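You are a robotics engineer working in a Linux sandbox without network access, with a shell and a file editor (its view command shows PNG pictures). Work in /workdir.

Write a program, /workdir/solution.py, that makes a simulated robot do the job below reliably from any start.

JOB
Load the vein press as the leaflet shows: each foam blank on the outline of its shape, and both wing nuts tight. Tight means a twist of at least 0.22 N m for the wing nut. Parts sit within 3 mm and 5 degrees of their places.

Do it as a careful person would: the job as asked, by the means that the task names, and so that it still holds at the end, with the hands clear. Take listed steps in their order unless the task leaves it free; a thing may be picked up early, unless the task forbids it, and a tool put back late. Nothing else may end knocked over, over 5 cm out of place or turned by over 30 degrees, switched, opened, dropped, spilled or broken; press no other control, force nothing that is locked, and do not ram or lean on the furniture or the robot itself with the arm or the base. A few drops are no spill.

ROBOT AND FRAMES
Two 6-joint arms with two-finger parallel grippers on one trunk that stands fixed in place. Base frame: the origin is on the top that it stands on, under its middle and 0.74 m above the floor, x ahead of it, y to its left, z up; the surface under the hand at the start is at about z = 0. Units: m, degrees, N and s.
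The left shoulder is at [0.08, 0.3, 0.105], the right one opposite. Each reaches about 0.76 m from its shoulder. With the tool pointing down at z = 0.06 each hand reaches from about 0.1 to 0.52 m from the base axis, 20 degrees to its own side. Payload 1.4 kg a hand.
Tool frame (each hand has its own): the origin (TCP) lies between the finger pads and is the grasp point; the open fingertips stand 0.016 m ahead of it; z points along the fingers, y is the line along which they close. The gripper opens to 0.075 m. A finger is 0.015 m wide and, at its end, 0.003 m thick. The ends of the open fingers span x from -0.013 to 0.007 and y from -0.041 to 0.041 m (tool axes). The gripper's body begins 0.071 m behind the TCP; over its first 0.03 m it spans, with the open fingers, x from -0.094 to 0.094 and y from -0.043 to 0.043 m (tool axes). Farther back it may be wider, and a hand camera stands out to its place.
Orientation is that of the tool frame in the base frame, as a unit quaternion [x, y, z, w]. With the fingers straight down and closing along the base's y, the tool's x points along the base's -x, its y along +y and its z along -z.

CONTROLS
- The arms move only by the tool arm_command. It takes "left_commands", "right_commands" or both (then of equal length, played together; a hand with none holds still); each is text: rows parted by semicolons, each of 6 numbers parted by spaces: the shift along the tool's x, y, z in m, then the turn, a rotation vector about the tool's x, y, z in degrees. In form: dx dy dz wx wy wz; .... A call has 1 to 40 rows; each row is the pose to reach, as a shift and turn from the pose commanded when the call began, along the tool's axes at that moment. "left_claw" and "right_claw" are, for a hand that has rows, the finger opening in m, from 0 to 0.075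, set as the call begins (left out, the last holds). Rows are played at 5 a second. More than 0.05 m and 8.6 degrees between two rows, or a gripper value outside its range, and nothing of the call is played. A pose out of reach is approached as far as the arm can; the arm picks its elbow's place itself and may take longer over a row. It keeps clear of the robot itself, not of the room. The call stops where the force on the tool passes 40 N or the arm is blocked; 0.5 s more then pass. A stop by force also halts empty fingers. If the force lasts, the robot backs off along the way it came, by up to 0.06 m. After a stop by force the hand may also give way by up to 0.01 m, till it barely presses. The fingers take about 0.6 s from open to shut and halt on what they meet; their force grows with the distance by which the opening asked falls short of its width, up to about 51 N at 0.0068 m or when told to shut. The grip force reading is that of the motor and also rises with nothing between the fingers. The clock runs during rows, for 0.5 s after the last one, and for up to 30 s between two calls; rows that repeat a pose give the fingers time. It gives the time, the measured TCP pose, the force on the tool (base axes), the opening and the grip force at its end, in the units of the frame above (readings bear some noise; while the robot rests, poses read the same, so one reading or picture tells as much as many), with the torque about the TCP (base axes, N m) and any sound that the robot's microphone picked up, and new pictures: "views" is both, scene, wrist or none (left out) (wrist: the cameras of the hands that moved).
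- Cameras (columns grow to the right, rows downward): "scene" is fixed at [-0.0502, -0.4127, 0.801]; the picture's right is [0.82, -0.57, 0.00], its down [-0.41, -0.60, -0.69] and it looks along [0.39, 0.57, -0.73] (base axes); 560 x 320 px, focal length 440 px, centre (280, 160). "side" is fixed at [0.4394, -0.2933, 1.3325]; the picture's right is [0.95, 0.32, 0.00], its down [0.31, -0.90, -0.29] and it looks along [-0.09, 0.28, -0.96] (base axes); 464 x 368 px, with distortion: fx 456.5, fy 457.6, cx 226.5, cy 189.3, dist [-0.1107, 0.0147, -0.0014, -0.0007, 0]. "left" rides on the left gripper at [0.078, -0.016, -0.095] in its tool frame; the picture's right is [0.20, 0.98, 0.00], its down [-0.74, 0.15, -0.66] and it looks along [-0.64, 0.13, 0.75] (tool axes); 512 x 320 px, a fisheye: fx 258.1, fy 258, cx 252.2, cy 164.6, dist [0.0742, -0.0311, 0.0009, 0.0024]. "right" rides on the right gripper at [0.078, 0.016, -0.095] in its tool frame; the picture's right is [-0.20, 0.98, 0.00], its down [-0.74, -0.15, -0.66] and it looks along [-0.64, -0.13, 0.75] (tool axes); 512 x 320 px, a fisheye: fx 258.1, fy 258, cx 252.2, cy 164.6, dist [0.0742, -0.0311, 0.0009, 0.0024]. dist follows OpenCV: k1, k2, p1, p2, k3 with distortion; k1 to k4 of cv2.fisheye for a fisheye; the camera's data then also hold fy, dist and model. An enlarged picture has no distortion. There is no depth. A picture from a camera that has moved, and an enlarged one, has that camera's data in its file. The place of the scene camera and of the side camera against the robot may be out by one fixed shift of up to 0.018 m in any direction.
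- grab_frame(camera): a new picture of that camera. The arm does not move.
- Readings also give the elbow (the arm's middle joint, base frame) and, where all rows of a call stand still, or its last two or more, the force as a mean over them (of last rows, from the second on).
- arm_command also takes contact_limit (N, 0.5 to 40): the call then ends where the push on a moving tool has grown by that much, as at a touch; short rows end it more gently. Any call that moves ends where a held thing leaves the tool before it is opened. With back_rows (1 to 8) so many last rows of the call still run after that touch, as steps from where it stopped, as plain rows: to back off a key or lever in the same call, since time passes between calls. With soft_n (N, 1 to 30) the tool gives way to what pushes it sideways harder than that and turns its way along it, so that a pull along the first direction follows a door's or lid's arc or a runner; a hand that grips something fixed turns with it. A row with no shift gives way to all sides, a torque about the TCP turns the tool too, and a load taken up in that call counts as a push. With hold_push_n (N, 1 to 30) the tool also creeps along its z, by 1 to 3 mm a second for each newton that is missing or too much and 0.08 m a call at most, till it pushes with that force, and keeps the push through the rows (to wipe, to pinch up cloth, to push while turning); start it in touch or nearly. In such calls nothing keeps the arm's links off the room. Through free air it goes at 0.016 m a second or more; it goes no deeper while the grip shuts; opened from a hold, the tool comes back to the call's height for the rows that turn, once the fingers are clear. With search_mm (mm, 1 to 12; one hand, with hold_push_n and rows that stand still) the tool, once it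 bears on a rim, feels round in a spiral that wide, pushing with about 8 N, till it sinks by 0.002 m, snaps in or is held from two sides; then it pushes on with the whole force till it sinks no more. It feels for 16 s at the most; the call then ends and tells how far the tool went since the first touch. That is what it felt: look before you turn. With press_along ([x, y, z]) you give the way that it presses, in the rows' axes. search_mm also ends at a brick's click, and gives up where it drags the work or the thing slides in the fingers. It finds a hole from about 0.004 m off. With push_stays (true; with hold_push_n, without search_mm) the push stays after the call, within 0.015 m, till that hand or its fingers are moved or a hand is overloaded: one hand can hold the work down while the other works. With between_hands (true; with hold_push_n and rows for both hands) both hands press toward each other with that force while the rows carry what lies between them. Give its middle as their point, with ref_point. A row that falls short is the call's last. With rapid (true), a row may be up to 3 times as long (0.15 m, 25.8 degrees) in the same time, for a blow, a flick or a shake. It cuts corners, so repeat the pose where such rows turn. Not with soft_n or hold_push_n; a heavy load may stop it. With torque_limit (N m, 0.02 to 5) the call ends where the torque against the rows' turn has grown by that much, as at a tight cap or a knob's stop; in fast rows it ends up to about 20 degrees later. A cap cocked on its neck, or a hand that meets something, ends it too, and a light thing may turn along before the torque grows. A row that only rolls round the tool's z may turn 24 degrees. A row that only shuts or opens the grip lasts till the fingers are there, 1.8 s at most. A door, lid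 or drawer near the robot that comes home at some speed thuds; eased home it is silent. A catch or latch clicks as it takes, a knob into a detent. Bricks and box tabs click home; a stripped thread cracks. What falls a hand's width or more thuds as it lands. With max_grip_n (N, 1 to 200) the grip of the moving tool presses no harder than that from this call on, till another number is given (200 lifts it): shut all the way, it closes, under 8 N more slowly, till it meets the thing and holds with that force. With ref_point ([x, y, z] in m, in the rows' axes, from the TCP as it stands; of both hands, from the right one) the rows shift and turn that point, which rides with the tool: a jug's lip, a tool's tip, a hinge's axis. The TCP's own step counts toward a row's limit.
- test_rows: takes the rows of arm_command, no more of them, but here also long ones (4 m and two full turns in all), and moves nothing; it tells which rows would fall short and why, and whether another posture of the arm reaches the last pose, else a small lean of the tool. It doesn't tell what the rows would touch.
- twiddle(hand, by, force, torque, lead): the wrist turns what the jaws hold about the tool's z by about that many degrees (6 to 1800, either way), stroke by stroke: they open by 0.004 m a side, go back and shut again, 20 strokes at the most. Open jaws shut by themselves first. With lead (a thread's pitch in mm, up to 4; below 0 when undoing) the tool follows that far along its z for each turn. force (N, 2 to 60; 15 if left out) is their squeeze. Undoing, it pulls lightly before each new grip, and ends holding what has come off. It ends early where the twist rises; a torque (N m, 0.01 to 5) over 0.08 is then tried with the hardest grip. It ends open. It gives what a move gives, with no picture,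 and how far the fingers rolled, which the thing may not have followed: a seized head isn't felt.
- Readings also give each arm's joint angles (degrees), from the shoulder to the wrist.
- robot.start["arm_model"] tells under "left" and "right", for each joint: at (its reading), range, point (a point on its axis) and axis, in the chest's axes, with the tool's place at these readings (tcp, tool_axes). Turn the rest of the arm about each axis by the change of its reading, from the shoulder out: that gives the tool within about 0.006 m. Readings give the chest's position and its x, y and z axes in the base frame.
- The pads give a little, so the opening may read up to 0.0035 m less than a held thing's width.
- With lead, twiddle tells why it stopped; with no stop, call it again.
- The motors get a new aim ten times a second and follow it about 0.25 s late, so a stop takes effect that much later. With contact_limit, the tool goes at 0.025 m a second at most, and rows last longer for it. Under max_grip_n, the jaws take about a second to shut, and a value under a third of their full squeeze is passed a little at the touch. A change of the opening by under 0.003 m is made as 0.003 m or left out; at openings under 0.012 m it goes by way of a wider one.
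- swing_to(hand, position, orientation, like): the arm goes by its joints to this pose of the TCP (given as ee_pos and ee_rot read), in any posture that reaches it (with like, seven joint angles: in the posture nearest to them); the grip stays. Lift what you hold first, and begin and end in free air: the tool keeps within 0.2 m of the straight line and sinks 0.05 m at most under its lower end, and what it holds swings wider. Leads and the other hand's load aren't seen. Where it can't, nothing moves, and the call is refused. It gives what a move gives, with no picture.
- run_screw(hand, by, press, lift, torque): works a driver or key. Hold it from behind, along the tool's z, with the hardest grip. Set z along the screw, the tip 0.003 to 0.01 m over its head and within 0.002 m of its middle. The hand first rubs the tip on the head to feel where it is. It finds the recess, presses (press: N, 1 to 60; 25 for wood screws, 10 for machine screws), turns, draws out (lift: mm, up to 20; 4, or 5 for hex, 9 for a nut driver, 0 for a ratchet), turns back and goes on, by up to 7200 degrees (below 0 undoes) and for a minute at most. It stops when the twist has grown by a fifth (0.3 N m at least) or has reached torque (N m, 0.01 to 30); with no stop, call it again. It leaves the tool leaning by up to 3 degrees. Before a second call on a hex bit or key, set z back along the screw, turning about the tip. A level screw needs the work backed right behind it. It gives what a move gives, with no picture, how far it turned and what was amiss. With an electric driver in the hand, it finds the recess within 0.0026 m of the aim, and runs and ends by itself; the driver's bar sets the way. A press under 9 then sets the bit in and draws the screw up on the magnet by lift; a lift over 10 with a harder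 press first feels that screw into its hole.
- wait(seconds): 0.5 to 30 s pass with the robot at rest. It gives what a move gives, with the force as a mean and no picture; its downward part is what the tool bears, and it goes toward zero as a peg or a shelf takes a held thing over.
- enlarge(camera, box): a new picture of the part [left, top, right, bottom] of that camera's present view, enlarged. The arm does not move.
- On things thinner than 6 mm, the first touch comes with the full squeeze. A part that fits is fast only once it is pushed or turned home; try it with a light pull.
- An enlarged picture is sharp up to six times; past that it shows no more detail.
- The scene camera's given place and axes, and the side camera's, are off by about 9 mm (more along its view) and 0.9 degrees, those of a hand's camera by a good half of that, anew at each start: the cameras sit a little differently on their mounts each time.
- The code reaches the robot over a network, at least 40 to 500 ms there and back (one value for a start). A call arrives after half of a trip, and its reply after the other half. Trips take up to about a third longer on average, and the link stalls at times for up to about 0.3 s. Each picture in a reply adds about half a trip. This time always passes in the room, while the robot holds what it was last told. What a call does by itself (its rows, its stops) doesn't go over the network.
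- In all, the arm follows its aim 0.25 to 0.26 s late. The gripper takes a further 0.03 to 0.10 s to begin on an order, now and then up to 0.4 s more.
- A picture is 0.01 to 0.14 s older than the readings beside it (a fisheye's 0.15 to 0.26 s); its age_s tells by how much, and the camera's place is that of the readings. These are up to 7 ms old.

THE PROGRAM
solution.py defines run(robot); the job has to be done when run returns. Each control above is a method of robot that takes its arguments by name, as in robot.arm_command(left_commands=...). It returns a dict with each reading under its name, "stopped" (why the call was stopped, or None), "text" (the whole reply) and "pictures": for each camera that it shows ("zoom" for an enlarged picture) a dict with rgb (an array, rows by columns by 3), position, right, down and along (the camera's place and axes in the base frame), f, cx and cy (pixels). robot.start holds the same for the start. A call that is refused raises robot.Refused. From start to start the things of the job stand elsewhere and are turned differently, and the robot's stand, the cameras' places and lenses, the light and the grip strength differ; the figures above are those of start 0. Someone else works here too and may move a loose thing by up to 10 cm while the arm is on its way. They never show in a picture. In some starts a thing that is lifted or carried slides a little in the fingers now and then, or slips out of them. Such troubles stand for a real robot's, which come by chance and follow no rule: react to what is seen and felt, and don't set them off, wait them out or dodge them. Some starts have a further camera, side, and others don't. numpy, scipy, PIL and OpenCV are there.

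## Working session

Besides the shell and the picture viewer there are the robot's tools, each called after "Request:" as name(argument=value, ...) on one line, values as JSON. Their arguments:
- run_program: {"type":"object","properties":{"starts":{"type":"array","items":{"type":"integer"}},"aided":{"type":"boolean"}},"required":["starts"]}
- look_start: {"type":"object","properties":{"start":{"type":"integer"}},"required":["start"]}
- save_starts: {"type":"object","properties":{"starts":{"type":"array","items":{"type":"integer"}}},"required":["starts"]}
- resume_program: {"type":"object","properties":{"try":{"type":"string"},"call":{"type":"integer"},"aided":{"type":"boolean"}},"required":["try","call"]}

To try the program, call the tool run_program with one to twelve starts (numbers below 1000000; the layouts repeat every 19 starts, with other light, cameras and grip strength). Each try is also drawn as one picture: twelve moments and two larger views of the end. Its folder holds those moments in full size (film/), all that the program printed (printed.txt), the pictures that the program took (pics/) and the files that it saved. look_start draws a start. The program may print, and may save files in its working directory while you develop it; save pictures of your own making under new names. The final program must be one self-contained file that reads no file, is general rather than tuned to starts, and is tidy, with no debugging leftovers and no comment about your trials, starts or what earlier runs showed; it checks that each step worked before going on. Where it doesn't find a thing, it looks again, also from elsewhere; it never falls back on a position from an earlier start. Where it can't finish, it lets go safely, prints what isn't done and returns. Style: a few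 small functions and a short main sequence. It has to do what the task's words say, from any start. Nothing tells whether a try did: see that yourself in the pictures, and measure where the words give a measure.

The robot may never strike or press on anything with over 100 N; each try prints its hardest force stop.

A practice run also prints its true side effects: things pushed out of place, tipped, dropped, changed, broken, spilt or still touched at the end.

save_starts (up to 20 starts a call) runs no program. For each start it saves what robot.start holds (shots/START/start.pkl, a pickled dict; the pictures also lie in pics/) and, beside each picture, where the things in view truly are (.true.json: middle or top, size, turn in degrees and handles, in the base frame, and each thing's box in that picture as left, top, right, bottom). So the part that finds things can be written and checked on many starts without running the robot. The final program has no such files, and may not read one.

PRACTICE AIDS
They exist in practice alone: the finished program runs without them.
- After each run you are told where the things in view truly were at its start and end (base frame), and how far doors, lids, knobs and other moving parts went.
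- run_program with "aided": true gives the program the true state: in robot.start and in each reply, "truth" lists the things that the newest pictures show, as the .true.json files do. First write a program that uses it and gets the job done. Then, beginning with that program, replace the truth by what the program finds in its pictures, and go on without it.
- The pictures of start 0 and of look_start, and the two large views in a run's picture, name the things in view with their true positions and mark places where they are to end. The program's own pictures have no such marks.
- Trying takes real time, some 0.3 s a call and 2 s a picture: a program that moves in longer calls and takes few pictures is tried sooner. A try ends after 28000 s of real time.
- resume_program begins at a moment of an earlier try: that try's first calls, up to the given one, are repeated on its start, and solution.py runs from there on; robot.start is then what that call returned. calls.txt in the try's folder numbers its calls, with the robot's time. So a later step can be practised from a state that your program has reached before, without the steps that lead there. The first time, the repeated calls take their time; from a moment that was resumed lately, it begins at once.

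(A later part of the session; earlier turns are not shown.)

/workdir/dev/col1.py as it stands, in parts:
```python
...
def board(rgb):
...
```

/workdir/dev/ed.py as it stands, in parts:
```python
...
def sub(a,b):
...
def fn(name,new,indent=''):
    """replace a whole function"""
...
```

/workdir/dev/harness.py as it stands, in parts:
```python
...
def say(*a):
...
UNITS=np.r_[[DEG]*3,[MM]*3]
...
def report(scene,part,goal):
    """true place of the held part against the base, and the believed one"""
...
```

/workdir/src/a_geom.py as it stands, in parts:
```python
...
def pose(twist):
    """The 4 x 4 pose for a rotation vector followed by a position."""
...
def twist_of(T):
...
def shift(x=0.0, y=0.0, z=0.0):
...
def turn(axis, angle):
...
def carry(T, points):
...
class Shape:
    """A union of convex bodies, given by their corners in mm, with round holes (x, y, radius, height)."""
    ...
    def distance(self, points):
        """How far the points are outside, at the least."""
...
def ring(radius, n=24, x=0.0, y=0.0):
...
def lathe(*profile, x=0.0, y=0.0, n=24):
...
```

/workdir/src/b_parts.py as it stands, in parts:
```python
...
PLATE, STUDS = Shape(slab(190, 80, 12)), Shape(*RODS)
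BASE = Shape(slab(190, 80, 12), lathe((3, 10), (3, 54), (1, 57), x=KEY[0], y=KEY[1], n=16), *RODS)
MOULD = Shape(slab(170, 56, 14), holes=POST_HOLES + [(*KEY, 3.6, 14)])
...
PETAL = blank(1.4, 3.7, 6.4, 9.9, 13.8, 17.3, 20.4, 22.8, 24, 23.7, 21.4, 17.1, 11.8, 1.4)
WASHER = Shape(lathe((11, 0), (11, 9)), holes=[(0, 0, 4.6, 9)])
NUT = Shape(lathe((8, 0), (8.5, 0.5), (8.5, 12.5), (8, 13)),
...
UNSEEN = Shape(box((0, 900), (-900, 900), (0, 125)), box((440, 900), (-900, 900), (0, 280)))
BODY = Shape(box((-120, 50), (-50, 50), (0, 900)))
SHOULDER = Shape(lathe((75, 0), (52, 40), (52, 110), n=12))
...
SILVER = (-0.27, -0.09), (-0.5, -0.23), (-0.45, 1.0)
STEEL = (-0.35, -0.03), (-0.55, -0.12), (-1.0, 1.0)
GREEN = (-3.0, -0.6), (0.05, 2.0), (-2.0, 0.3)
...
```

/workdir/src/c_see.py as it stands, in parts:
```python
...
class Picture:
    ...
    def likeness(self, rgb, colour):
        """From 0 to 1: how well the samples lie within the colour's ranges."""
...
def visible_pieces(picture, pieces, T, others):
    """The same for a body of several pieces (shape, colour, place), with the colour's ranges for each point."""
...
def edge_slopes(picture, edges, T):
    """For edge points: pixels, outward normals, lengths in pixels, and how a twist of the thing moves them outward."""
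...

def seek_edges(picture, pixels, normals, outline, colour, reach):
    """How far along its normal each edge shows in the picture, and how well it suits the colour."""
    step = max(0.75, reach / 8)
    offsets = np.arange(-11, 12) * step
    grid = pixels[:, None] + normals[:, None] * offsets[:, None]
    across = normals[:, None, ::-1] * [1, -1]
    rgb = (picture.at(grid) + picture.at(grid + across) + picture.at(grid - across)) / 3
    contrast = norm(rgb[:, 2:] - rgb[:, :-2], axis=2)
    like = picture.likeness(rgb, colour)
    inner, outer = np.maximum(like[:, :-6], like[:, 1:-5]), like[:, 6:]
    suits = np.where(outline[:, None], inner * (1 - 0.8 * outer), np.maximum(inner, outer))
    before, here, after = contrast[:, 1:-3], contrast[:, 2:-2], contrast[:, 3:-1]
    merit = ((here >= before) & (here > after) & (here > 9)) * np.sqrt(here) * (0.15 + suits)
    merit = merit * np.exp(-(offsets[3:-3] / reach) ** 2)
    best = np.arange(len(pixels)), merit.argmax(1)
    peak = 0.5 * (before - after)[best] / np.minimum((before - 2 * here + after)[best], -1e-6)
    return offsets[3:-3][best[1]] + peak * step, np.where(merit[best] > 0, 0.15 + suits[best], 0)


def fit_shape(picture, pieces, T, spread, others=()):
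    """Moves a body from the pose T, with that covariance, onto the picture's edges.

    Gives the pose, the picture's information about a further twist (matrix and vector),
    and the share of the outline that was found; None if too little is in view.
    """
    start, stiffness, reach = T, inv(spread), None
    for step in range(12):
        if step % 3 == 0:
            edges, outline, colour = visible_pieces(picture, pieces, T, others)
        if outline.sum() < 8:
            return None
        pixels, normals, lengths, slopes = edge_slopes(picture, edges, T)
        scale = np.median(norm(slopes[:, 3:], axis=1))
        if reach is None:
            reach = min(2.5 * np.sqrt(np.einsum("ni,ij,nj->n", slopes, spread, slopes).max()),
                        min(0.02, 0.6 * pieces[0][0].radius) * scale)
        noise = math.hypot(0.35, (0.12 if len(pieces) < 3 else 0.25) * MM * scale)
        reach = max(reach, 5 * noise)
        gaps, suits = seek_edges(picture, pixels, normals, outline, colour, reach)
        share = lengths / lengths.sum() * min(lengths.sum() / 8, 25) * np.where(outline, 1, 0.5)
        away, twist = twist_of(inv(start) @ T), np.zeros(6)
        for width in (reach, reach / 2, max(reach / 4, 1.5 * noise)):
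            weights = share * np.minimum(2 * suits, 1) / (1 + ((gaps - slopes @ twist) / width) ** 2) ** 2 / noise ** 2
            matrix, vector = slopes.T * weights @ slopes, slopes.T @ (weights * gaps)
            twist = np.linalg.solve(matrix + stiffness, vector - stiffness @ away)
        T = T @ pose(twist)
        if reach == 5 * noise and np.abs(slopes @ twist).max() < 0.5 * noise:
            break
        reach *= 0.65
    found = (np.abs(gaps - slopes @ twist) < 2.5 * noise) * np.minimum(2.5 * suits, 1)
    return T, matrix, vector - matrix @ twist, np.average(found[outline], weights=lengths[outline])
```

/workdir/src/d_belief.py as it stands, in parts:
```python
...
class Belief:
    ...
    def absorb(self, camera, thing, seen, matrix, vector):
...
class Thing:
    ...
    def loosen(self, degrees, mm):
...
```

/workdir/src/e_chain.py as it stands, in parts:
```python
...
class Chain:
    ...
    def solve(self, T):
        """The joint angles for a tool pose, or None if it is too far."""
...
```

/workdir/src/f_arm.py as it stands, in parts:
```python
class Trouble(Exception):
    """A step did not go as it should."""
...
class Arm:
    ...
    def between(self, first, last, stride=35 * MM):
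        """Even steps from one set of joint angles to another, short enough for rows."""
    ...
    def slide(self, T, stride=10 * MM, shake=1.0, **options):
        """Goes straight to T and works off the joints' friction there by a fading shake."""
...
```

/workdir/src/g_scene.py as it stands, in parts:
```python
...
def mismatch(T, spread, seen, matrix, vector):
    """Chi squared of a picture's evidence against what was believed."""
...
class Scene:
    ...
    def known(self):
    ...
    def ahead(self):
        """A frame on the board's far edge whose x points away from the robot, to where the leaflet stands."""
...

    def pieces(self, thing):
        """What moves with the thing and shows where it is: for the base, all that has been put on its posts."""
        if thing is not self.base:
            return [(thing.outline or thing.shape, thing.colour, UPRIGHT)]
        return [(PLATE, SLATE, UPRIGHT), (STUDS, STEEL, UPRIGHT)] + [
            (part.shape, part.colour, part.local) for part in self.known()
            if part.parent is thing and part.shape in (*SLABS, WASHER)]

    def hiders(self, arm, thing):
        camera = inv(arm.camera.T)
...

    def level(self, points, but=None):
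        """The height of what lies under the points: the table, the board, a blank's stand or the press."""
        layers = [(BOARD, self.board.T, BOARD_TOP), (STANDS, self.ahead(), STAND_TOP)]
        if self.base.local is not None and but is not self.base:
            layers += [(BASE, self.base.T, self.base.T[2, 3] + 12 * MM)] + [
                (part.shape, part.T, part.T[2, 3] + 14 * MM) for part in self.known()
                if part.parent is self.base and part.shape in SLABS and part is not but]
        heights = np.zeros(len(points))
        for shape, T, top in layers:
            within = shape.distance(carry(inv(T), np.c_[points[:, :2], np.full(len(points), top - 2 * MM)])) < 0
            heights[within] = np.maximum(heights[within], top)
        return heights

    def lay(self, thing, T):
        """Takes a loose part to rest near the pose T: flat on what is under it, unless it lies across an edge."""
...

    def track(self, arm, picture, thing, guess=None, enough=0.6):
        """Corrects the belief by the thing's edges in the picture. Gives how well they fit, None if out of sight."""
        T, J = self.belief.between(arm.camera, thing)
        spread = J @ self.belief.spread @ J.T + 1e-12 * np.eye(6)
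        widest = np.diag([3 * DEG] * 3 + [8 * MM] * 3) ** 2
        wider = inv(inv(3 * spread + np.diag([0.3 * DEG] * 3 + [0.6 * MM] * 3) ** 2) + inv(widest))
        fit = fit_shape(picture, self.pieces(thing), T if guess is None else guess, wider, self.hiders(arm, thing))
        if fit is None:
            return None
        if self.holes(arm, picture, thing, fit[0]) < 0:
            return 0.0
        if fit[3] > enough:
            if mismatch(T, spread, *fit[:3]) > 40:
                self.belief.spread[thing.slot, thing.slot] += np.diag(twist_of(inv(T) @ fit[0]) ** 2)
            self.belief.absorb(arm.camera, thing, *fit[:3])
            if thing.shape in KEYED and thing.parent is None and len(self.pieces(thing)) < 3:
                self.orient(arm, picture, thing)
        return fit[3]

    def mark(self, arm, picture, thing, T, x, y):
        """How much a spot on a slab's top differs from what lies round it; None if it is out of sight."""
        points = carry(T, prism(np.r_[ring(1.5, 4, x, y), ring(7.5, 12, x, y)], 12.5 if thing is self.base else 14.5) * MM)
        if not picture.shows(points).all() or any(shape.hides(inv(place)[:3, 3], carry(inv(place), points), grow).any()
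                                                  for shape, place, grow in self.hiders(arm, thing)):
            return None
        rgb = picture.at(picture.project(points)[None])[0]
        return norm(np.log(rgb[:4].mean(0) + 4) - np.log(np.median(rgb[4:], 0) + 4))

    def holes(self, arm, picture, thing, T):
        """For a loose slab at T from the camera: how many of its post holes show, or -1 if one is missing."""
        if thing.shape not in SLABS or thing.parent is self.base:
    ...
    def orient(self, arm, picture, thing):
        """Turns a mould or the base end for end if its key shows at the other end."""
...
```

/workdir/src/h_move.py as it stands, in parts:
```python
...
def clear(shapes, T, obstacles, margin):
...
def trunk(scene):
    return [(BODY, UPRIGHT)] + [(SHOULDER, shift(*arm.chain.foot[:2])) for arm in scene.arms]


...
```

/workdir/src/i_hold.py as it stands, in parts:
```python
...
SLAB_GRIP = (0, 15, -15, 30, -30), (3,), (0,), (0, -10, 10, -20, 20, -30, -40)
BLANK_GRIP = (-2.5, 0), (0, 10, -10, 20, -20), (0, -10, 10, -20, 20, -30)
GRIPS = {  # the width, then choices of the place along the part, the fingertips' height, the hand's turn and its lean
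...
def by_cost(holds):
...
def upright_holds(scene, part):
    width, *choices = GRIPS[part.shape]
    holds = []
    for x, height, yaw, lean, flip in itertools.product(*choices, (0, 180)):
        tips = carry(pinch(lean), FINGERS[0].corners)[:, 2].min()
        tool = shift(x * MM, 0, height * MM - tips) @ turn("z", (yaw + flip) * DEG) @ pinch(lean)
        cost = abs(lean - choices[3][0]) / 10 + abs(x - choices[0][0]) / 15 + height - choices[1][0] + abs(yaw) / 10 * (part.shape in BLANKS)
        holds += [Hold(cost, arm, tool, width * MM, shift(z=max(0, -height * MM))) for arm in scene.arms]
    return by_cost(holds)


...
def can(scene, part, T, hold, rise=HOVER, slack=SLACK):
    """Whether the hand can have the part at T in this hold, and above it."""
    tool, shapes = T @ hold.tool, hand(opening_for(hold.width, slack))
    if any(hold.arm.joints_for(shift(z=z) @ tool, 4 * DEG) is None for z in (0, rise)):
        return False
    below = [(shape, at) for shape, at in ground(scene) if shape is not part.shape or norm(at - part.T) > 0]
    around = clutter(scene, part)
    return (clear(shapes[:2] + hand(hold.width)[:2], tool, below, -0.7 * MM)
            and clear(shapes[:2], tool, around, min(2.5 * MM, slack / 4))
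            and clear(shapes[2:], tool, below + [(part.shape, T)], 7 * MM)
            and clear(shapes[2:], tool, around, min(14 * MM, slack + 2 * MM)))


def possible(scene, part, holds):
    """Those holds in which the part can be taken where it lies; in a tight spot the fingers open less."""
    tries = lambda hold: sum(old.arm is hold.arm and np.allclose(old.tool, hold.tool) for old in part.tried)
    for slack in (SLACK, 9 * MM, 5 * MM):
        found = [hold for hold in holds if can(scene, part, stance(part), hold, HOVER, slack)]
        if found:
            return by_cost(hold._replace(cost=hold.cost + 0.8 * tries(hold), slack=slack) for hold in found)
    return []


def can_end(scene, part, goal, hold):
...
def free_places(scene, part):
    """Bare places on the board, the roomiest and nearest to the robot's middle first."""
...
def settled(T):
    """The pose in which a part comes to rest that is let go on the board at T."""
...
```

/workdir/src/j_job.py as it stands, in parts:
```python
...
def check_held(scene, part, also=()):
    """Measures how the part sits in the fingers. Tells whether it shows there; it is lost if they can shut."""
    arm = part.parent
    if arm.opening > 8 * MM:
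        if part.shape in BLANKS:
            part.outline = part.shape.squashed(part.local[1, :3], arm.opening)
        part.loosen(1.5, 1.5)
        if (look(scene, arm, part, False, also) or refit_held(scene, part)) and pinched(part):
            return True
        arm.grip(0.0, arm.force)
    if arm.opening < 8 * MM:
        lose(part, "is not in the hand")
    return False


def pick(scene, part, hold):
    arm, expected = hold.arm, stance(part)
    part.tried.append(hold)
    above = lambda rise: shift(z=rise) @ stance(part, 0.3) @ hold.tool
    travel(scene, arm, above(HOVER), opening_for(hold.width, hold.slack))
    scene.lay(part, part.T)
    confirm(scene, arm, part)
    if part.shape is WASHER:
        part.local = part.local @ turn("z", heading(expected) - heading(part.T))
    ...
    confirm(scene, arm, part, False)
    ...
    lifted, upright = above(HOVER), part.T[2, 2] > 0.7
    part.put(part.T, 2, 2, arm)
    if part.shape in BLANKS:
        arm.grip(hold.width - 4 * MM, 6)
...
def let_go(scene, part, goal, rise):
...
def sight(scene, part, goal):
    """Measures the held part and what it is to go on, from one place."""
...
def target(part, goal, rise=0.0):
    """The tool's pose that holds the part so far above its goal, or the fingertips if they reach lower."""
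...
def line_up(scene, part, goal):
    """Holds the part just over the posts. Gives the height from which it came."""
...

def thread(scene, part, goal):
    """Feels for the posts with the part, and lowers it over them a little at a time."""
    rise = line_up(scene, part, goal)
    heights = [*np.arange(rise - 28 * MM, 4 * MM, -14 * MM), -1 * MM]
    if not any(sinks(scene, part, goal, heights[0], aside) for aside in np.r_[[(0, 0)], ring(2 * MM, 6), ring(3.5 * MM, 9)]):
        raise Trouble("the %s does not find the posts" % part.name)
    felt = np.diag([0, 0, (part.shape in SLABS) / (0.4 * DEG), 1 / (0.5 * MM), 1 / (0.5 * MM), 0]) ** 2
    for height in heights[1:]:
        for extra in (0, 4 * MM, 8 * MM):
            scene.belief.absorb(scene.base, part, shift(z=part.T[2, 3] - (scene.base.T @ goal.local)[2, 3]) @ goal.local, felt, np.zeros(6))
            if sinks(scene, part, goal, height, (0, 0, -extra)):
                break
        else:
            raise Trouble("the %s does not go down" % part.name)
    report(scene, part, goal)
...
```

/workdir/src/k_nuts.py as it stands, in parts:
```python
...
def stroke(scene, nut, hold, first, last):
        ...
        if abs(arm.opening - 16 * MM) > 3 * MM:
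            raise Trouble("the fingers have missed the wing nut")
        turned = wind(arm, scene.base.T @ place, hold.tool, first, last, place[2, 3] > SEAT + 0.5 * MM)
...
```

View /tmp/v.png

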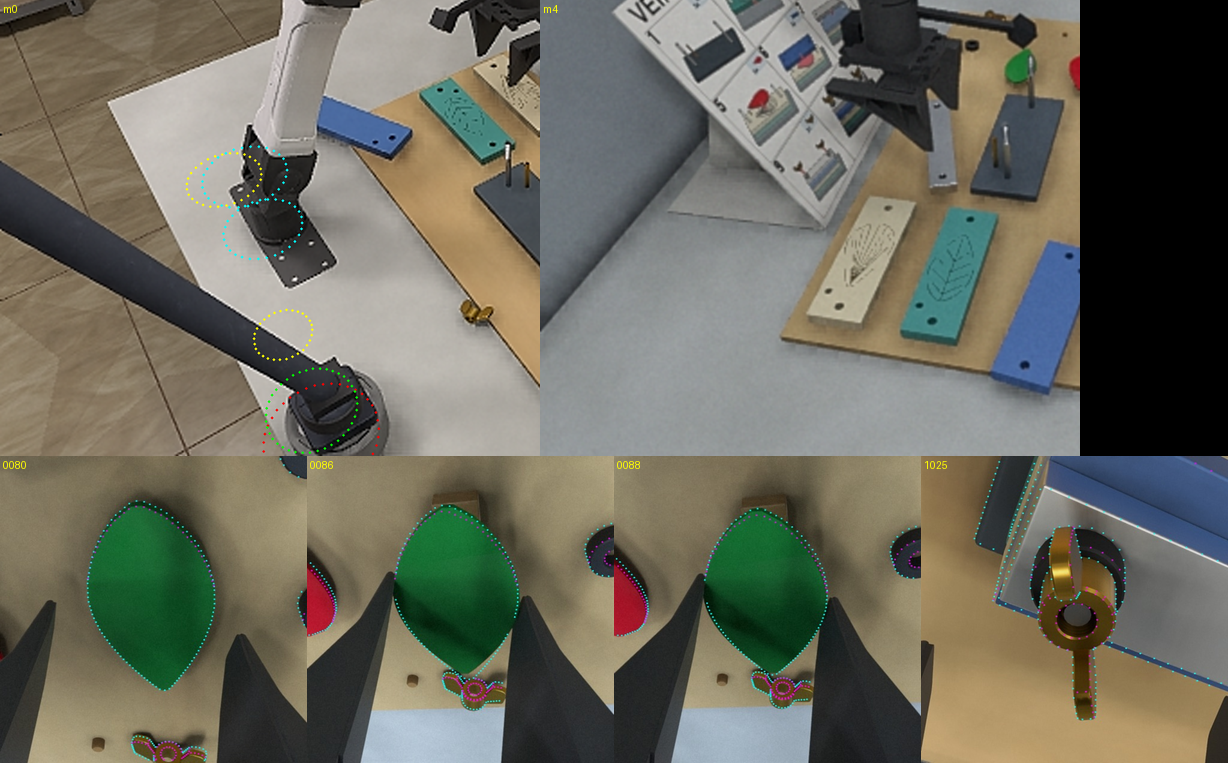

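```bash
cd /workdir/dev; cp -r ../src /workdir/dev/src_040; cat > t3.py <<'E'
from ed import *
# ---- shapes
sub('''BODY = Shape(box((-120, 50), (-50, 50), (0, 900)))''','''MAST = Shape(lathe((60, 0), (60, 45), (42, 90), x=5, n=12), np.r_[lathe((32, 60), x=5, n=8), lathe((32, 700), x=-100, n=8)])''')
sub('[(BODY, UPRIGHT)]','[(MAST, UPRIGHT)]')
sub('lathe((3, 10), (3, 54), (1, 57), x=KEY[0]','lathe((3, 10), (3, 59), (1, 62), x=KEY[0]')
sub('WASHER = Shape(lathe((11, 0), (11, 9)), holes=[(0, 0, 4.6, 9)])','WASHER = Shape(lathe((10, 0), (11, 1), (11, 8), (10, 9)))')
sub('STEEL = (-0.35, -0.03), (-0.55, -0.12), (-1.0, 1.0)','STEEL = (-0.35, -0.03), (-0.55, -0.12), (-1.6, 1.0)')
# ---- edge search
fn('seek_edges','''
def seek_edges(picture, pixels, normals, outline, colour, reach):
    """How far along its normal each edge shows in the picture, and how well it suits the colour."""
    step = np.maximum(0.75, reach / 8)
    offsets = np.outer(step, np.arange(-11, 12))
    grid = pixels[:, None] + normals[:, None] * offsets[..., None]
    across = normals[:, None, ::-1] * [1, -1]
    rgb = (picture.at(grid) + picture.at(grid + across) + picture.at(grid - across)) / 3
    contrast = norm(rgb[:, 2:] - rgb[:, :-2], axis=2)
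    like = picture.likeness(rgb, colour)
    inner, outer = np.maximum(like[:, :-6], like[:, 1:-5]), like[:, 6:]
    suits = np.where(outline[:, None], inner * (1 - 0.8 * outer), np.maximum(inner, outer))
    before, here, after, offsets = contrast[:, 1:-3], contrast[:, 2:-2], contrast[:, 3:-1], offsets[:, 3:-3]
    merit = ((here >= before) & (here > after) & (here > 9)) * np.sqrt(here) * (0.15 + suits)
    merit = merit * np.exp(-(offsets / reach[:, None]) ** 2)
    best = np.arange(len(pixels)), merit.argmax(1)
    peak = 0.5 * (before - after)[best] / np.minimum((before - 2 * here + after)[best], -1e-6)
    return offsets[best] + peak * step, np.where(merit[best] > 0, 0.15 + suits[best], 0)


def least_share(found, lengths, normals):
    """The share of the edges that was found, across that way in the picture where it is least."""
    few = 0.04 * lengths.sum() * np.eye(2)
    hits, total = (normals.T * weights @ normals + few for weights in (lengths * found, lengths))
    return np.linalg.eigvals(inv(total) @ hits).real.min()
''')
fn('fit_shape','''
def fit_shape(picture, pieces, T, spread, others=()):
    """Moves a body from the pose T, with that covariance, onto the picture's edges.

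    Gives the pose, the picture's information about a further twist (matrix and vector),
    and the share of the outline that was found; None if too little is in view.
    """
    start, stiffness = T, inv(spread)
    for step in range(12):
        if step % 3 == 0:
            edges, outline, colour = visible_pieces(picture, pieces, T, others)
        if outline.sum() < 8:
            return None
        pixels, normals, lengths, slopes = edge_slopes(picture, edges, T)
        scale = np.median(norm(slopes[:, 3:], axis=1))
        noise = math.hypot(0.35, (0.12 if len(pieces) < 3 else 0.25) * MM * scale)
        reach = 2.5 * np.sqrt(np.einsum("ni,ij,nj->n", slopes, spread, slopes))
        reach = np.maximum(np.minimum(reach, min(0.02, 0.6 * pieces[0][0].radius) * scale) * 0.65 ** step, 5 * noise)
        gaps, suits = seek_edges(picture, pixels, normals, outline, colour, reach)
        share = lengths / lengths.sum() * min(lengths.sum() / 8, 25) * np.where(outline, 1, 0.5)
        away, twist = twist_of(inv(start) @ T), np.zeros(6)
        for width in (reach, reach / 2, np.maximum(reach / 4, 1.5 * noise)):
            weights = share * np.minimum(2 * suits, 1) / (1 + ((gaps - slopes @ twist) / width) ** 2) ** 2 / noise ** 2
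            matrix, vector = slopes.T * weights @ slopes, slopes.T @ (weights * gaps)
            twist = np.linalg.solve(matrix + stiffness, vector - stiffness @ away)
        T = T @ pose(twist)
        if reach.max() == 5 * noise and np.abs(slopes @ twist).max() < 0.5 * noise:
            break
    found = (np.abs(gaps - slopes @ twist) < 2.5 * noise) * np.minimum(2.5 * suits, 1)
    telling = outline | (edges[:, 2] == edges[:, 3]).all(1)
    quality = min(np.average(found[outline], weights=lengths[outline]), 0.25 + least_share(found, lengths * telling, normals))
    return T, matrix, vector - matrix @ twist, quality
''')
# ---- scene
fn('pieces','''
    def pieces(self, thing):
        """What moves with the thing and shows where it is: for the base, all that has been put on its posts."""
        piece = lambda part, at: (part.outline or part.shape, STEEL if part is self.bar else part.colour, at)
        if thing is not self.base:
            return [piece(thing, UPRIGHT)]
        return [(PLATE, SLATE, UPRIGHT), (STUDS, STEEL, UPRIGHT)] + [
            piece(part, part.local) for part in self.known() if part.parent is thing and part.shape in (*SLABS, WASHER)]
''','    ')
fn('level','''
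    def level(self, points, but=None):
        """The height of what lies under the points: the table, the board, a blank's stand or the press."""
        layers = [(BOARD, self.board.T, BOARD_TOP), (STANDS, self.ahead(), STAND_TOP)]
        if self.base.local is not None and but is not self.base:
            layers += [(PLATE, self.base.T, self.base.T[2, 3] + 12 * MM)] + [
                (part.shape, part.T, part.T[2, 3] + 14 * MM) for part in self.known()
                if part.parent is self.base and part.shape in SLABS and part is not but]
        heights = np.zeros(len(points))
        for shape, T, top in layers:
            within = shape.distance(carry(inv(T), points) * [1, 1, 0] + [0, 0, shape.middle[2]]) < 0
            heights[within] = np.maximum(heights[within], top)
        return heights
''','    ')
fn('track','''
    def track(self, arm, picture, thing, guess=None, enough=0.6):
        """Corrects the belief by the thing's edges in the picture. Gives how well they fit, None if out of sight."""
        T, J = self.belief.between(arm.camera, thing)
        spread = J @ self.belief.spread @ J.T + 1e-12 * np.eye(6)
        widest = np.diag([3 * DEG] * 3 + [8 * MM] * 3) ** 2
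        wider = inv(inv(3 * spread + np.diag([0.4 * DEG] * 3 + [0.8 * MM] * 3) ** 2) + inv(widest))
        fit = fit_shape(picture, self.pieces(thing), T if guess is None else guess, wider, self.hiders(arm, thing))
        if fit is None:
            return None
        if self.holes(arm, picture, thing, fit[0]) < 0:
            return 0.0
        if fit[3] > enough:
            self.take_in(arm, thing, *fit[:3])
            if thing.shape in KEYED and thing.parent is None and len(self.pieces(thing)) < 3:
                self.orient(arm, picture, thing)
        return fit[3]

    def take_in(self, arm, thing, seen, matrix, vector):
        """Weighs a fit against the belief. If they disagree, the thing has been pushed or the fit counts for less."""
        def surprise(weight=1.0):
            T, J = self.belief.between(arm.camera, thing)
            return mismatch(T, J @ self.belief.spread @ J.T + 1e-12 * np.eye(6), seen, weight * matrix, weight * vector)

        if surprise() > 40:
            moved = twist_of(inv(thing.T) @ arm.camera.T @ seen).reshape(2, 3) @ thing.T[:3, :3].T
            thing.loosen(*moved / [[DEG], [MM]] * ([(0, 0, 1), (1, 1, 0)] if thing.parent is None else 1))
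        weight = next((weight for weight in (1, 0.3, 0.1, 0.03) if surprise(weight) < 40), 0.01)
        self.belief.absorb(arm.camera, thing, seen, weight * matrix, weight * vector)
''','    ')
# ---- holds
sub('BLANK_GRIP = (-2.5, 0),','BLANK_GRIP = (-4.5, 0),')
sub('+ height - choices[1][0] + abs(yaw)','+ (height - choices[1][0]) * 0.6 + abs(yaw)')
fn('possible','''
def possible(scene, part, holds):
    """Those holds in which the part can be taken where it lies; in a tight spot the fingers open less."""
    tries = lambda hold: sum(old.arm is hold.arm and np.allclose(old.tool, hold.tool) for old in part.tried)
    for slack in (SLACK, 9 * MM, 6 * MM, 4 * MM):
        found = [hold for hold in holds if can(scene, part, stance(part), hold, HOVER, slack)]
        if found:
            return by_cost(hold._replace(cost=hold.cost + 0.8 * tries(hold), slack=slack) for hold in found)
    return []
''')
fn('stance','''
def stance(part):
    """The pose that holds refer to: the part's own, but for a lying nut with only a share of its roll."""
    T = part.T
    if T[2, 2] > 0.7:
        return T
    roll = math.atan2(T[2, 0], T[2, 1])
    return T @ turn("z", 0.3 * math.sin(roll) * math.copysign(1, T[2, 1]) - roll)
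''')
sub('stance(part, 0.3) @ hold.tool','stance(part) @ hold.tool')
sub('clear(shapes[:2], tool, around, min(2.5 * MM, slack / 4))','clear(shapes[:2], tool, around, min(2.5 * MM, slack / 2 - 3 * MM))')
fn('relay','''
def surely(scene, part, T, hold):
    """Whether the hand can have the part in this hold at T and all round it."""
    return all(can(scene, part, shift(*aside) @ T, hold) for aside in ring(12 * MM, 4))


def relay(scene, part, firsts, lasts):
    """One of the first holds, and a bare place to go to with it where the part then allows one of the last, if any."""
    for place in free_places(scene, part) if firsts and lasts != [] else ():
        first = next((hold for hold in firsts[:20] if surely(scene, part, place @ hold.rest, hold)), None)
        if first and (lasts is None or any(surely(scene, part, settled(place @ first.rest), hold) for hold in lasts[:60])):
            return first, Goal(scene.board, inv(scene.board.T) @ place @ first.rest)
    return None
''')
# ---- holding
sub('        part.loosen(1.5, 1.5)\n','        part.loosen(0.7, (0.4, 0.4, 2))\n')
sub('''    part.put(part.T, 2, 2, arm)
''','''    if upright and part.shape not in BLANKS:
        part.put(arm.T @ pose(twist_of(inv(arm.T) @ part.T @ hold.tool) * [0, 1, 0, 1, 0, 1]) @ inv(hold.tool), 0.7, 0.8, arm)
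    else:
        part.put(part.T, 3, 2, arm)
''')
fn('sinks','''
def sinks(scene, part, goal, height, aside=(0, 0)):
    """Lowers the part to that height over its goal, and tells whether it got there."""
    arm = part.parent
    arm.slide(shift(*aside) @ target(part, goal, height), shake=0.7)
    say("down", round(height * 1e3), np.array(aside) / MM, twist_of(inv(target(part, goal, height)) @ arm.T) / UNITS, arm.reply[arm.hand + "_ft_force"])
    return arm.T[2, 3] - target(part, goal, max(height, 0))[2, 3] < 4 * MM


def feel_down(scene, part, goal, height, asides):
    """Lowers the part to that height; where it catches, it is lifted a little and tried to one side after another."""
    arm = part.parent
    if sinks(scene, part, goal, height):
        return
    free = arm.T[2, 3] - target(part, goal)[2, 3] + 4 * MM
    for aside in asides:
        arm.slide(shift(*aside) @ target(part, goal, free), shake=0.8)
        if sinks(scene, part, goal, height - 1.5 * MM, aside):
            return
    raise Trouble("the %s does not go down its posts" % part.name)
''')
fn('thread','''
def thread(scene, part, goal):
    """Feels for the posts with the part, and lowers it over them a little at a time."""
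    rise = line_up(scene, part, goal)
    first, *others = *np.arange(rise - 28 * MM, 4 * MM, -14 * MM), -2 * MM
    feel_down(scene, part, goal, first, np.r_[ring(2 * MM, 6), ring(4 * MM, 10)])
    felt = np.diag([0, 0, (part.shape in SLABS) / (0.3 * DEG), 1 / (0.5 * MM), 1 / (0.5 * MM), 0]) ** 2
    part.loosen((0, 0, 0.3), (1, 1, 0))
    scene.belief.absorb(scene.base, part, shift(z=first) @ goal.local, felt, np.zeros(6))
    for height in others:
        feel_down(scene, part, goal, height, ring(2.5 * MM, 6))
    report(scene, part, goal)
    let_go(scene, part, goal, rise)
''')
sub('raise Trouble("the fingers have missed the wing nut")','say("opening", arm.opening, arm.reply["text"][-600:])\n            raise Trouble("the fingers have missed the wing nut")')
E
python3 t3.py; cat off4.py | head -60
```

```text
import os; os.chdir('/tmp')
from harness import *
import json
Scene.track=sys.modules['harness']._track
class Fake:
    def __init__(s,st): s.start=st
def layout(s):
    th={}
    for f in glob.glob(f'/workdir/shots/{s%19}/pics/*.true.json'):
        for t in json.load(open(f))['things']: th[(t['name'],tuple(t['centre']))]=t
    return list(th.values())
def loadshots(d):
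    st,sh,cams=pickle.load(open(d+'/shots.pkl','rb')); R=Fake(st); S=Scene(R); A={a.hand:a for a in S.arms}
    R.fresh=layout(int(d.split('start')[-1]))
    for a,c in zip(S.arms,cams): a.camera.local=c; S.belief.forget(a.camera.slot,np.diag(np.r_[[.2*DEG]*3,[.5*MM]*3]**2))
    return R,S,[(A[h],r,p) for h,r,p in sh]
def sheet(ims,cols,out='/tmp/v.png'):
    w=max(i.shape[1] for i in ims);h=max(i.shape[0] for i in ims); W=Image.new('RGB',(w*min(cols,len(ims)),h*((len(ims)+cols-1)//cols)))
    for k,i in enumerate(ims): W.paste(Image.fromarray(i),(w*(k%cols),h*(k//cols)))
    W.save(out)
if __name__=='__main__':
    R,S,shots=loadshots('/workdir/runs/011_start21')
    S.take_stock(shots)
    J=S.base.jacobian()[3:]; print('base sd',np.sqrt(np.diag(S.belief.spread[S.base.slot,S.base.slot]))*1e3, err(R,S.base))
    for a in S.arms: print(np.sqrt(np.diag(S.belief.spread[a.slot,a.slot]))[:6]/DEG)
    ims=[]
    for k in (1,2,4,5):
        a,r,p=shots[k]; a.read(r)
        ims+= [np.uint8(np.dstack([p.likeness(p.rgb,c) for c in (SILVER,CREAM,TAN)])*255)]
        print(k,[np.round(T[:3,3]*1e3) for T in S.candidates([shots[k]],S.bar)],[np.round(T[:3,3]*1e3) for T in S.candidates([shots[k]],S.cream)])
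    sheet(ims,2)
```

```bash
cd /workdir; ls; ls dev; wc -l src/*.py; cat solution.py
```

```text
dev
pics
runs
shots
solution.py
src
start0
__pycache__
cal0.py
col1.py
col2.py
d1.py
d2.py
ed.py
err1.py
f.sh
fing.py
fr1.py
geo1.py
geo2.py
harness.py
hnd.py
kin.py
lib.py
mont.py
off1.py
off2.py
off3.py
off4.py
off5.py
off6.py
outl.py
pegs.py
plans.py
reach.py
rig.py
shp.py
src_040
sum.sh
t1.py
t2.py
t3.py
vis.py
why.py
  147 src/a_geom.py
   76 src/b_parts.py
  155 src/c_see.py
   72 src/d_belief.py
   65 src/e_chain.py
  173 src/f_arm.py
  277 src/g_scene.py
  212 src/h_move.py
  184 src/i_hold.py
  275 src/j_job.py
  120 src/k_nuts.py
   78 src/l_main.py
 1834 total
import sys; sys.path.insert(0,'/workdir/dev')
from harness import full as run
```

```bash
cd /workdir; cat src/a_geom.py src/b_parts.py
```

```text
import itertools
import math
from collections import namedtuple
from contextlib import suppress

import cv2
import numpy as np
from scipy.spatial import ConvexHull
from scipy.spatial.transform import Rotation

MM, DEG = 1e-3, math.pi / 180
inv, norm = np.linalg.inv, np.linalg.norm


# ---------------------------------------------------------------- poses

def pose(twist):
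    """The 4 x 4 pose for a rotation vector followed by a position."""
    T = np.eye(4)
    T[:3, :3] = cv2.Rodrigues(np.array(twist[:3], float))[0]
    T[:3, 3] = twist[3:]
    return T


def twist_of(T):
    return np.r_[Rotation.from_matrix(T[:3, :3]).as_rotvec(), T[:3, 3]]


def shift(x=0.0, y=0.0, z=0.0):
    T = np.eye(4)
    T[:3, 3] = x, y, z
    return T


def turn(axis, angle):
    i, j = {"x": (1, 2), "y": (2, 0), "z": (0, 1)}[axis]
    T = np.eye(4)
    T[i, i] = T[j, j] = math.cos(angle)
    T[j, i] = math.sin(angle)
    T[i, j] = -T[j, i]
    return T


def carry(T, points):
    return np.asarray(points) @ T[:3, :3].T + T[:3, 3]


def adjoint(T):
    """Takes a twist in the frame T to the frame in which T is given."""
    A = np.zeros((6, 6))
    A[:3, :3] = A[3:, 3:] = T[:3, :3]
    A[3:, :3] = np.cross(T[:3, 3], T[:3, :3].T).T
    return A


def heading(T):
    return math.atan2(T[1, 0], T[0, 0])


def unit(v):
    return v / (norm(v, axis=-1, keepdims=True) + 1e-12)


DOWN = turn("y", math.pi)


# ---------------------------------------------------------------- shapes

def edge(a, b, face1, face2):
    """Points along an edge: each with its stretch of the edge and the normals of the two faces."""
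    n = int(np.clip(round(norm(b - a) / (2 * MM)), 1, 40))
    return [(a + (b - a) * (i + 0.5) / n, (b - a) / n, face1, face2) for i in range(n)]


def rim(x, y, radius, height):
    """The same for both mouths of a round hole."""
    return [(np.array([x + radius * u, y + radius * v, z]) * MM, np.array([-v, u, 0]) * radius * 0.4 * MM,
             (0, 0, up), (0, 0, up)) for u, v in ring(1, 16) for z, up in ((0, -1), (height, 1))]


class Shape:
    """A union of convex bodies, given by their corners in mm, with round holes (x, y, radius, height)."""

    def __init__(self, *bodies, holes=()):
        planes, edges = [], []
        for corners in bodies:
            hull = ConvexHull(np.asarray(corners, float) * MM)
            planes.append(hull.equations[np.unique(hull.equations.round(5) + 0.0, axis=0, return_index=True)[1]])
            for (i, k), j in np.ndenumerate(hull.neighbors):
                faces = hull.equations[[i, j], :3]
                if i < j and faces[0] @ faces[1] < 0.99999:
                    edges += edge(*hull.points[np.delete(hull.simplices[i], k)], *faces)
        self.planes = np.concatenate(planes)
        self.firsts = np.cumsum([0] + [len(p) for p in planes[:-1]])
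        self.corners = np.concatenate(bodies) * MM
        edges = np.array(edges)
        points = np.r_[self.corners, edges[:, 0]]
        self.cloud = points[np.unique((points / (3 * MM)).round(), axis=0, return_index=True)[1]]
        self.middle = (points.min(0) + points.max(0)) / 2
        self.radius = norm(points - self.middle, axis=1).max()
        aside = (edges[:, 2] - edges[:, 3]) * 0.3 * MM
        bare = np.minimum(self.distance(edges[:, 0] + aside), self.distance(edges[:, 0] - aside)) > -1e-6
        self.edges = np.concatenate([edges[bare]] + [rim(*hole) for hole in holes])

    def top_only(self):
        """The same shape, to be matched by its top face alone."""
        top = self.edges[self.edges[:, 0, 2] > self.corners[:, 2].max() - 1e-6]
        sides = top[:, 2:, 2] < 0.5
        top[:, 2:][sides] = top[:, 2:][sides] * 0.01 - [0, 0, 1]
        self.edges = top
        return self

    def squashed(self, along, width):
        """The same convex shape, pressed to that width along a direction."""
        share = max(0, 1 - width / np.ptp(self.corners @ along))
        return Shape((self.corners - share * np.outer((self.corners - self.middle) @ along, along)) / MM)

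    def distance(self, points):
        """How far the points are outside, at the least."""
        heights = self.planes[:, :3] @ points.T + self.planes[:, 3:]
        return np.maximum.reduceat(heights, self.firsts).min(0)

    def hides(self, eye, points, grow):
        """Which of the points lie behind the shape, grown by that much."""
        room = grow - self.planes[:, 3:] - self.planes[:, :3] @ eye[:, None]
        rate = self.planes[:, :3] @ (points - eye).T
        reach = room / np.where(rate == 0, 1e-12, rate)
        enter = np.maximum.reduceat(np.where(rate < 0, reach, 0), self.firsts)
        leave = np.minimum.reduceat(np.where(rate >= 0, reach, 1), self.firsts)
        return (np.maximum(enter, 0) < np.minimum(leave, 1)).any(0)


def ring(radius, n=24, x=0.0, y=0.0):
    angles = np.arange(n) * 2 * math.pi / n
    return np.c_[x + radius * np.cos(angles), y + radius * np.sin(angles)]


def box(xs, ys, zs):
    return np.array(list(itertools.product(xs, ys, zs)), float)


def prism(outline, *heights):
    return np.array([(x, y, z) for x, y in outline for z in heights])


def lathe(*profile, x=0.0, y=0.0, n=24):
    return np.concatenate([prism(ring(radius, n, x, y), z) for radius, z in profile])


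# ---------------------------------------------------------------- the parts, in mm, each standing on its z = 0

def blank(*half_widths):
    return Shape(prism([(x, side * y) for x, y in zip(STATIONS, half_widths) for side in (1, -1)], 0, 3))


def slab(length, width, height):
    return box((-length / 2, length / 2), (-width / 2, width / 2), (0, height))


def finger(side):
    """A finger in the tool's axes, with its pad at y = 0; only its last 50 mm are matched with pictures."""
    cuts = [box((x, 7), (side * inner, side * outer), (z,)) for z, x, inner, outer in (
        (16, -4, 0, 2.8), (2.6, -16.2, 0, 5.2), (-11.2, -28.6, 0.8, 7.6), (-39, -54.1, 2.6, 19.2),
        (-47, -70, 3, 24), (-52, -92, 3, 27), (-66, -92, 3, 27))]
    shape = Shape(*[np.r_[a, b] for a, b in zip(cuts, cuts[1:])])
    shape.edges = shape.edges[shape.edges[:, 0, 2] > -34 * MM]
    return shape


FINGERS = finger(1), finger(-1)
PALM = Shape(box((-96, 13), (-48, 48), (-60, -95)))
WRIST = Shape(box((-96, -12), (-32, 32), (-95, -135)), lathe((85, -135), (85, -205), x=-44, n=8),
              box((-12, 90), (-25, 25), (-111, -129)),
              [(x, y, z) for x, z in ((66, -104), (85, -88), (107, -115), (88, -132)) for y in (-32, 32)])
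POSTS, KEY = (-70, 70), (-54, 18)
POST_HOLES = [(x, 0, 4.6, 14) for x in POSTS]
WING = [(7, 2), (19.8, 9), (21.3, 20.2), (20.3, 22.4), (18.1, 23.8), (14, 23.8), (11.7, 22.8), (7, 12.1)]
STATIONS = (-44, -40, -35, -28, -20, -12, -4, 4, 12, 20, 28, 35, 40, 44)

BOARD = Shape(slab(640, 300, 9))
RODS = [lathe((4, 12), (4, 93), (3, 94), x=x, n=16) for x in POSTS]
PLATE, STUDS = Shape(slab(190, 80, 12)), Shape(*RODS)
BASE = Shape(slab(190, 80, 12), lathe((3, 10), (3, 59), (1, 62), x=KEY[0], y=KEY[1], n=16), *RODS)
MOULD = Shape(slab(170, 56, 14), holes=POST_HOLES + [(*KEY, 3.6, 14)])
PALE_MOULD = Shape(slab(170, 56, 14), holes=POST_HOLES + [(*KEY, 3.6, 14)]).top_only()
BAR = Shape(slab(170, 32, 14), holes=POST_HOLES).top_only()
LEAF = blank(1.4, 7.5, 12.1, 16.7, 20, 21.8, 21.9, 20.7, 18.4, 15.3, 11.4, 7.4, 4.3, 1.4)
PETAL = blank(1.4, 3.7, 6.4, 9.9, 13.8, 17.3, 20.4, 22.8, 24, 23.7, 21.4, 17.1, 11.8, 1.4)
WASHER = Shape(lathe((10, 0), (11, 1), (11, 8), (10, 9)))
NUT = Shape(lathe((8, 0), (8.5, 0.5), (8.5, 12.5), (8, 13)),
            *[[(side * x, y, z) for x, z in WING for y in (-1.9, 1.9)] for side in (1, -1)], holes=[(0, 0, 4.5, 13)])
SLABS, KEYED, BLANKS = (MOULD, PALE_MOULD, BAR), (BASE, MOULD, PALE_MOULD), (LEAF, PETAL)

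TABLE = Shape(box((-900, 900), (-900, 900), (-200, 0)))
BACKDROP = Shape([(x, y, z) for x, z in ((4, 0), (135, 280), (300, 280), (300, 0)) for y in (-400, 400)],
                 *[box((-60, 300), (side * 460, side * 900), (0, 270)) for side in (1, -1)])
STANDS = Shape(*[lathe((4, 9), (4, 17), x=x, y=-275, n=8) for x in (-179, -249)],
               *[box((x - 11, x + 11), (-202, -138), (9, 17)) for x in (-135, -225)])
UNSEEN = Shape(box((0, 900), (-900, 900), (0, 125)), box((440, 900), (-900, 900), (0, 280)))
MAST = Shape(lathe((60, 0), (60, 45), (42, 90), x=5, n=12), np.r_[lathe((32, 60), x=5, n=8), lathe((32, 700), x=-100, n=8)])
SHOULDER = Shape(lathe((75, 0), (52, 40), (52, 110), n=12))
UPPER_ARM = Shape(lathe((54, -40), (54, 200), n=12))
HAND_ENDS = np.r_[FINGERS[0].cloud + [0, 0.0375, 0], FINGERS[1].cloud - [0, 0.0375, 0],
                  Shape(box((66, 107), (-32, 32), (-88, -132))).cloud]

BOARD_TOP, STAND_TOP, POST_TOP, HOVER = 9 * MM, 17 * MM, 94 * MM, 45 * MM
SEAT, PITCH, FIRST_TURN, WINGS_CLEAR = 85 * MM, 1.25 * MM, 140 * DEG, 59 * MM
SNUG, TWIST, WRIST_STIFFNESS = 0.2, 0.5, 0.14 / DEG
UPRIGHT = np.eye(4)
LYING = shift(z=8.5 * MM) @ turn("x", 90 * DEG) @ shift(z=-12 * MM)

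# Colours against the board's, as ranges of log(red / green), log(green / blue) and log(brightness).
TAN = (-0.06, 0.07), (-0.09, 0.12), (-1.0, 0.6)
SLATE = (-0.45, -0.17), (-0.65, -0.33), (-1.4, -0.02)
TEAL = (-1.5, -0.35), (-0.5, 0.1), (-1.5, 0.5)
CREAM = (-0.19, -0.03), (-0.25, -0.06), (-0.7, 0.8)
BLUE = (-1.0, -0.2), (-1.4, -0.52), (-1.5, 0.5)
SILVER = (-0.27, -0.09), (-0.5, -0.23), (-0.45, 1.0)
STEEL = (-0.35, -0.03), (-0.55, -0.12), (-1.6, 1.0)
GREEN = (-3.0, -0.6), (0.05, 2.0), (-2.0, 0.3)
RED = (0.7, 3.5), (-1.5, 0.1), (-2.0, 0.3)
BLACK = (-0.35, 0.08), (-0.55, 0.0), (-3.5, -0.62)
GOLD = (-0.15, 0.6), (0.15, 3.0), (-2.0, 0.8)
```

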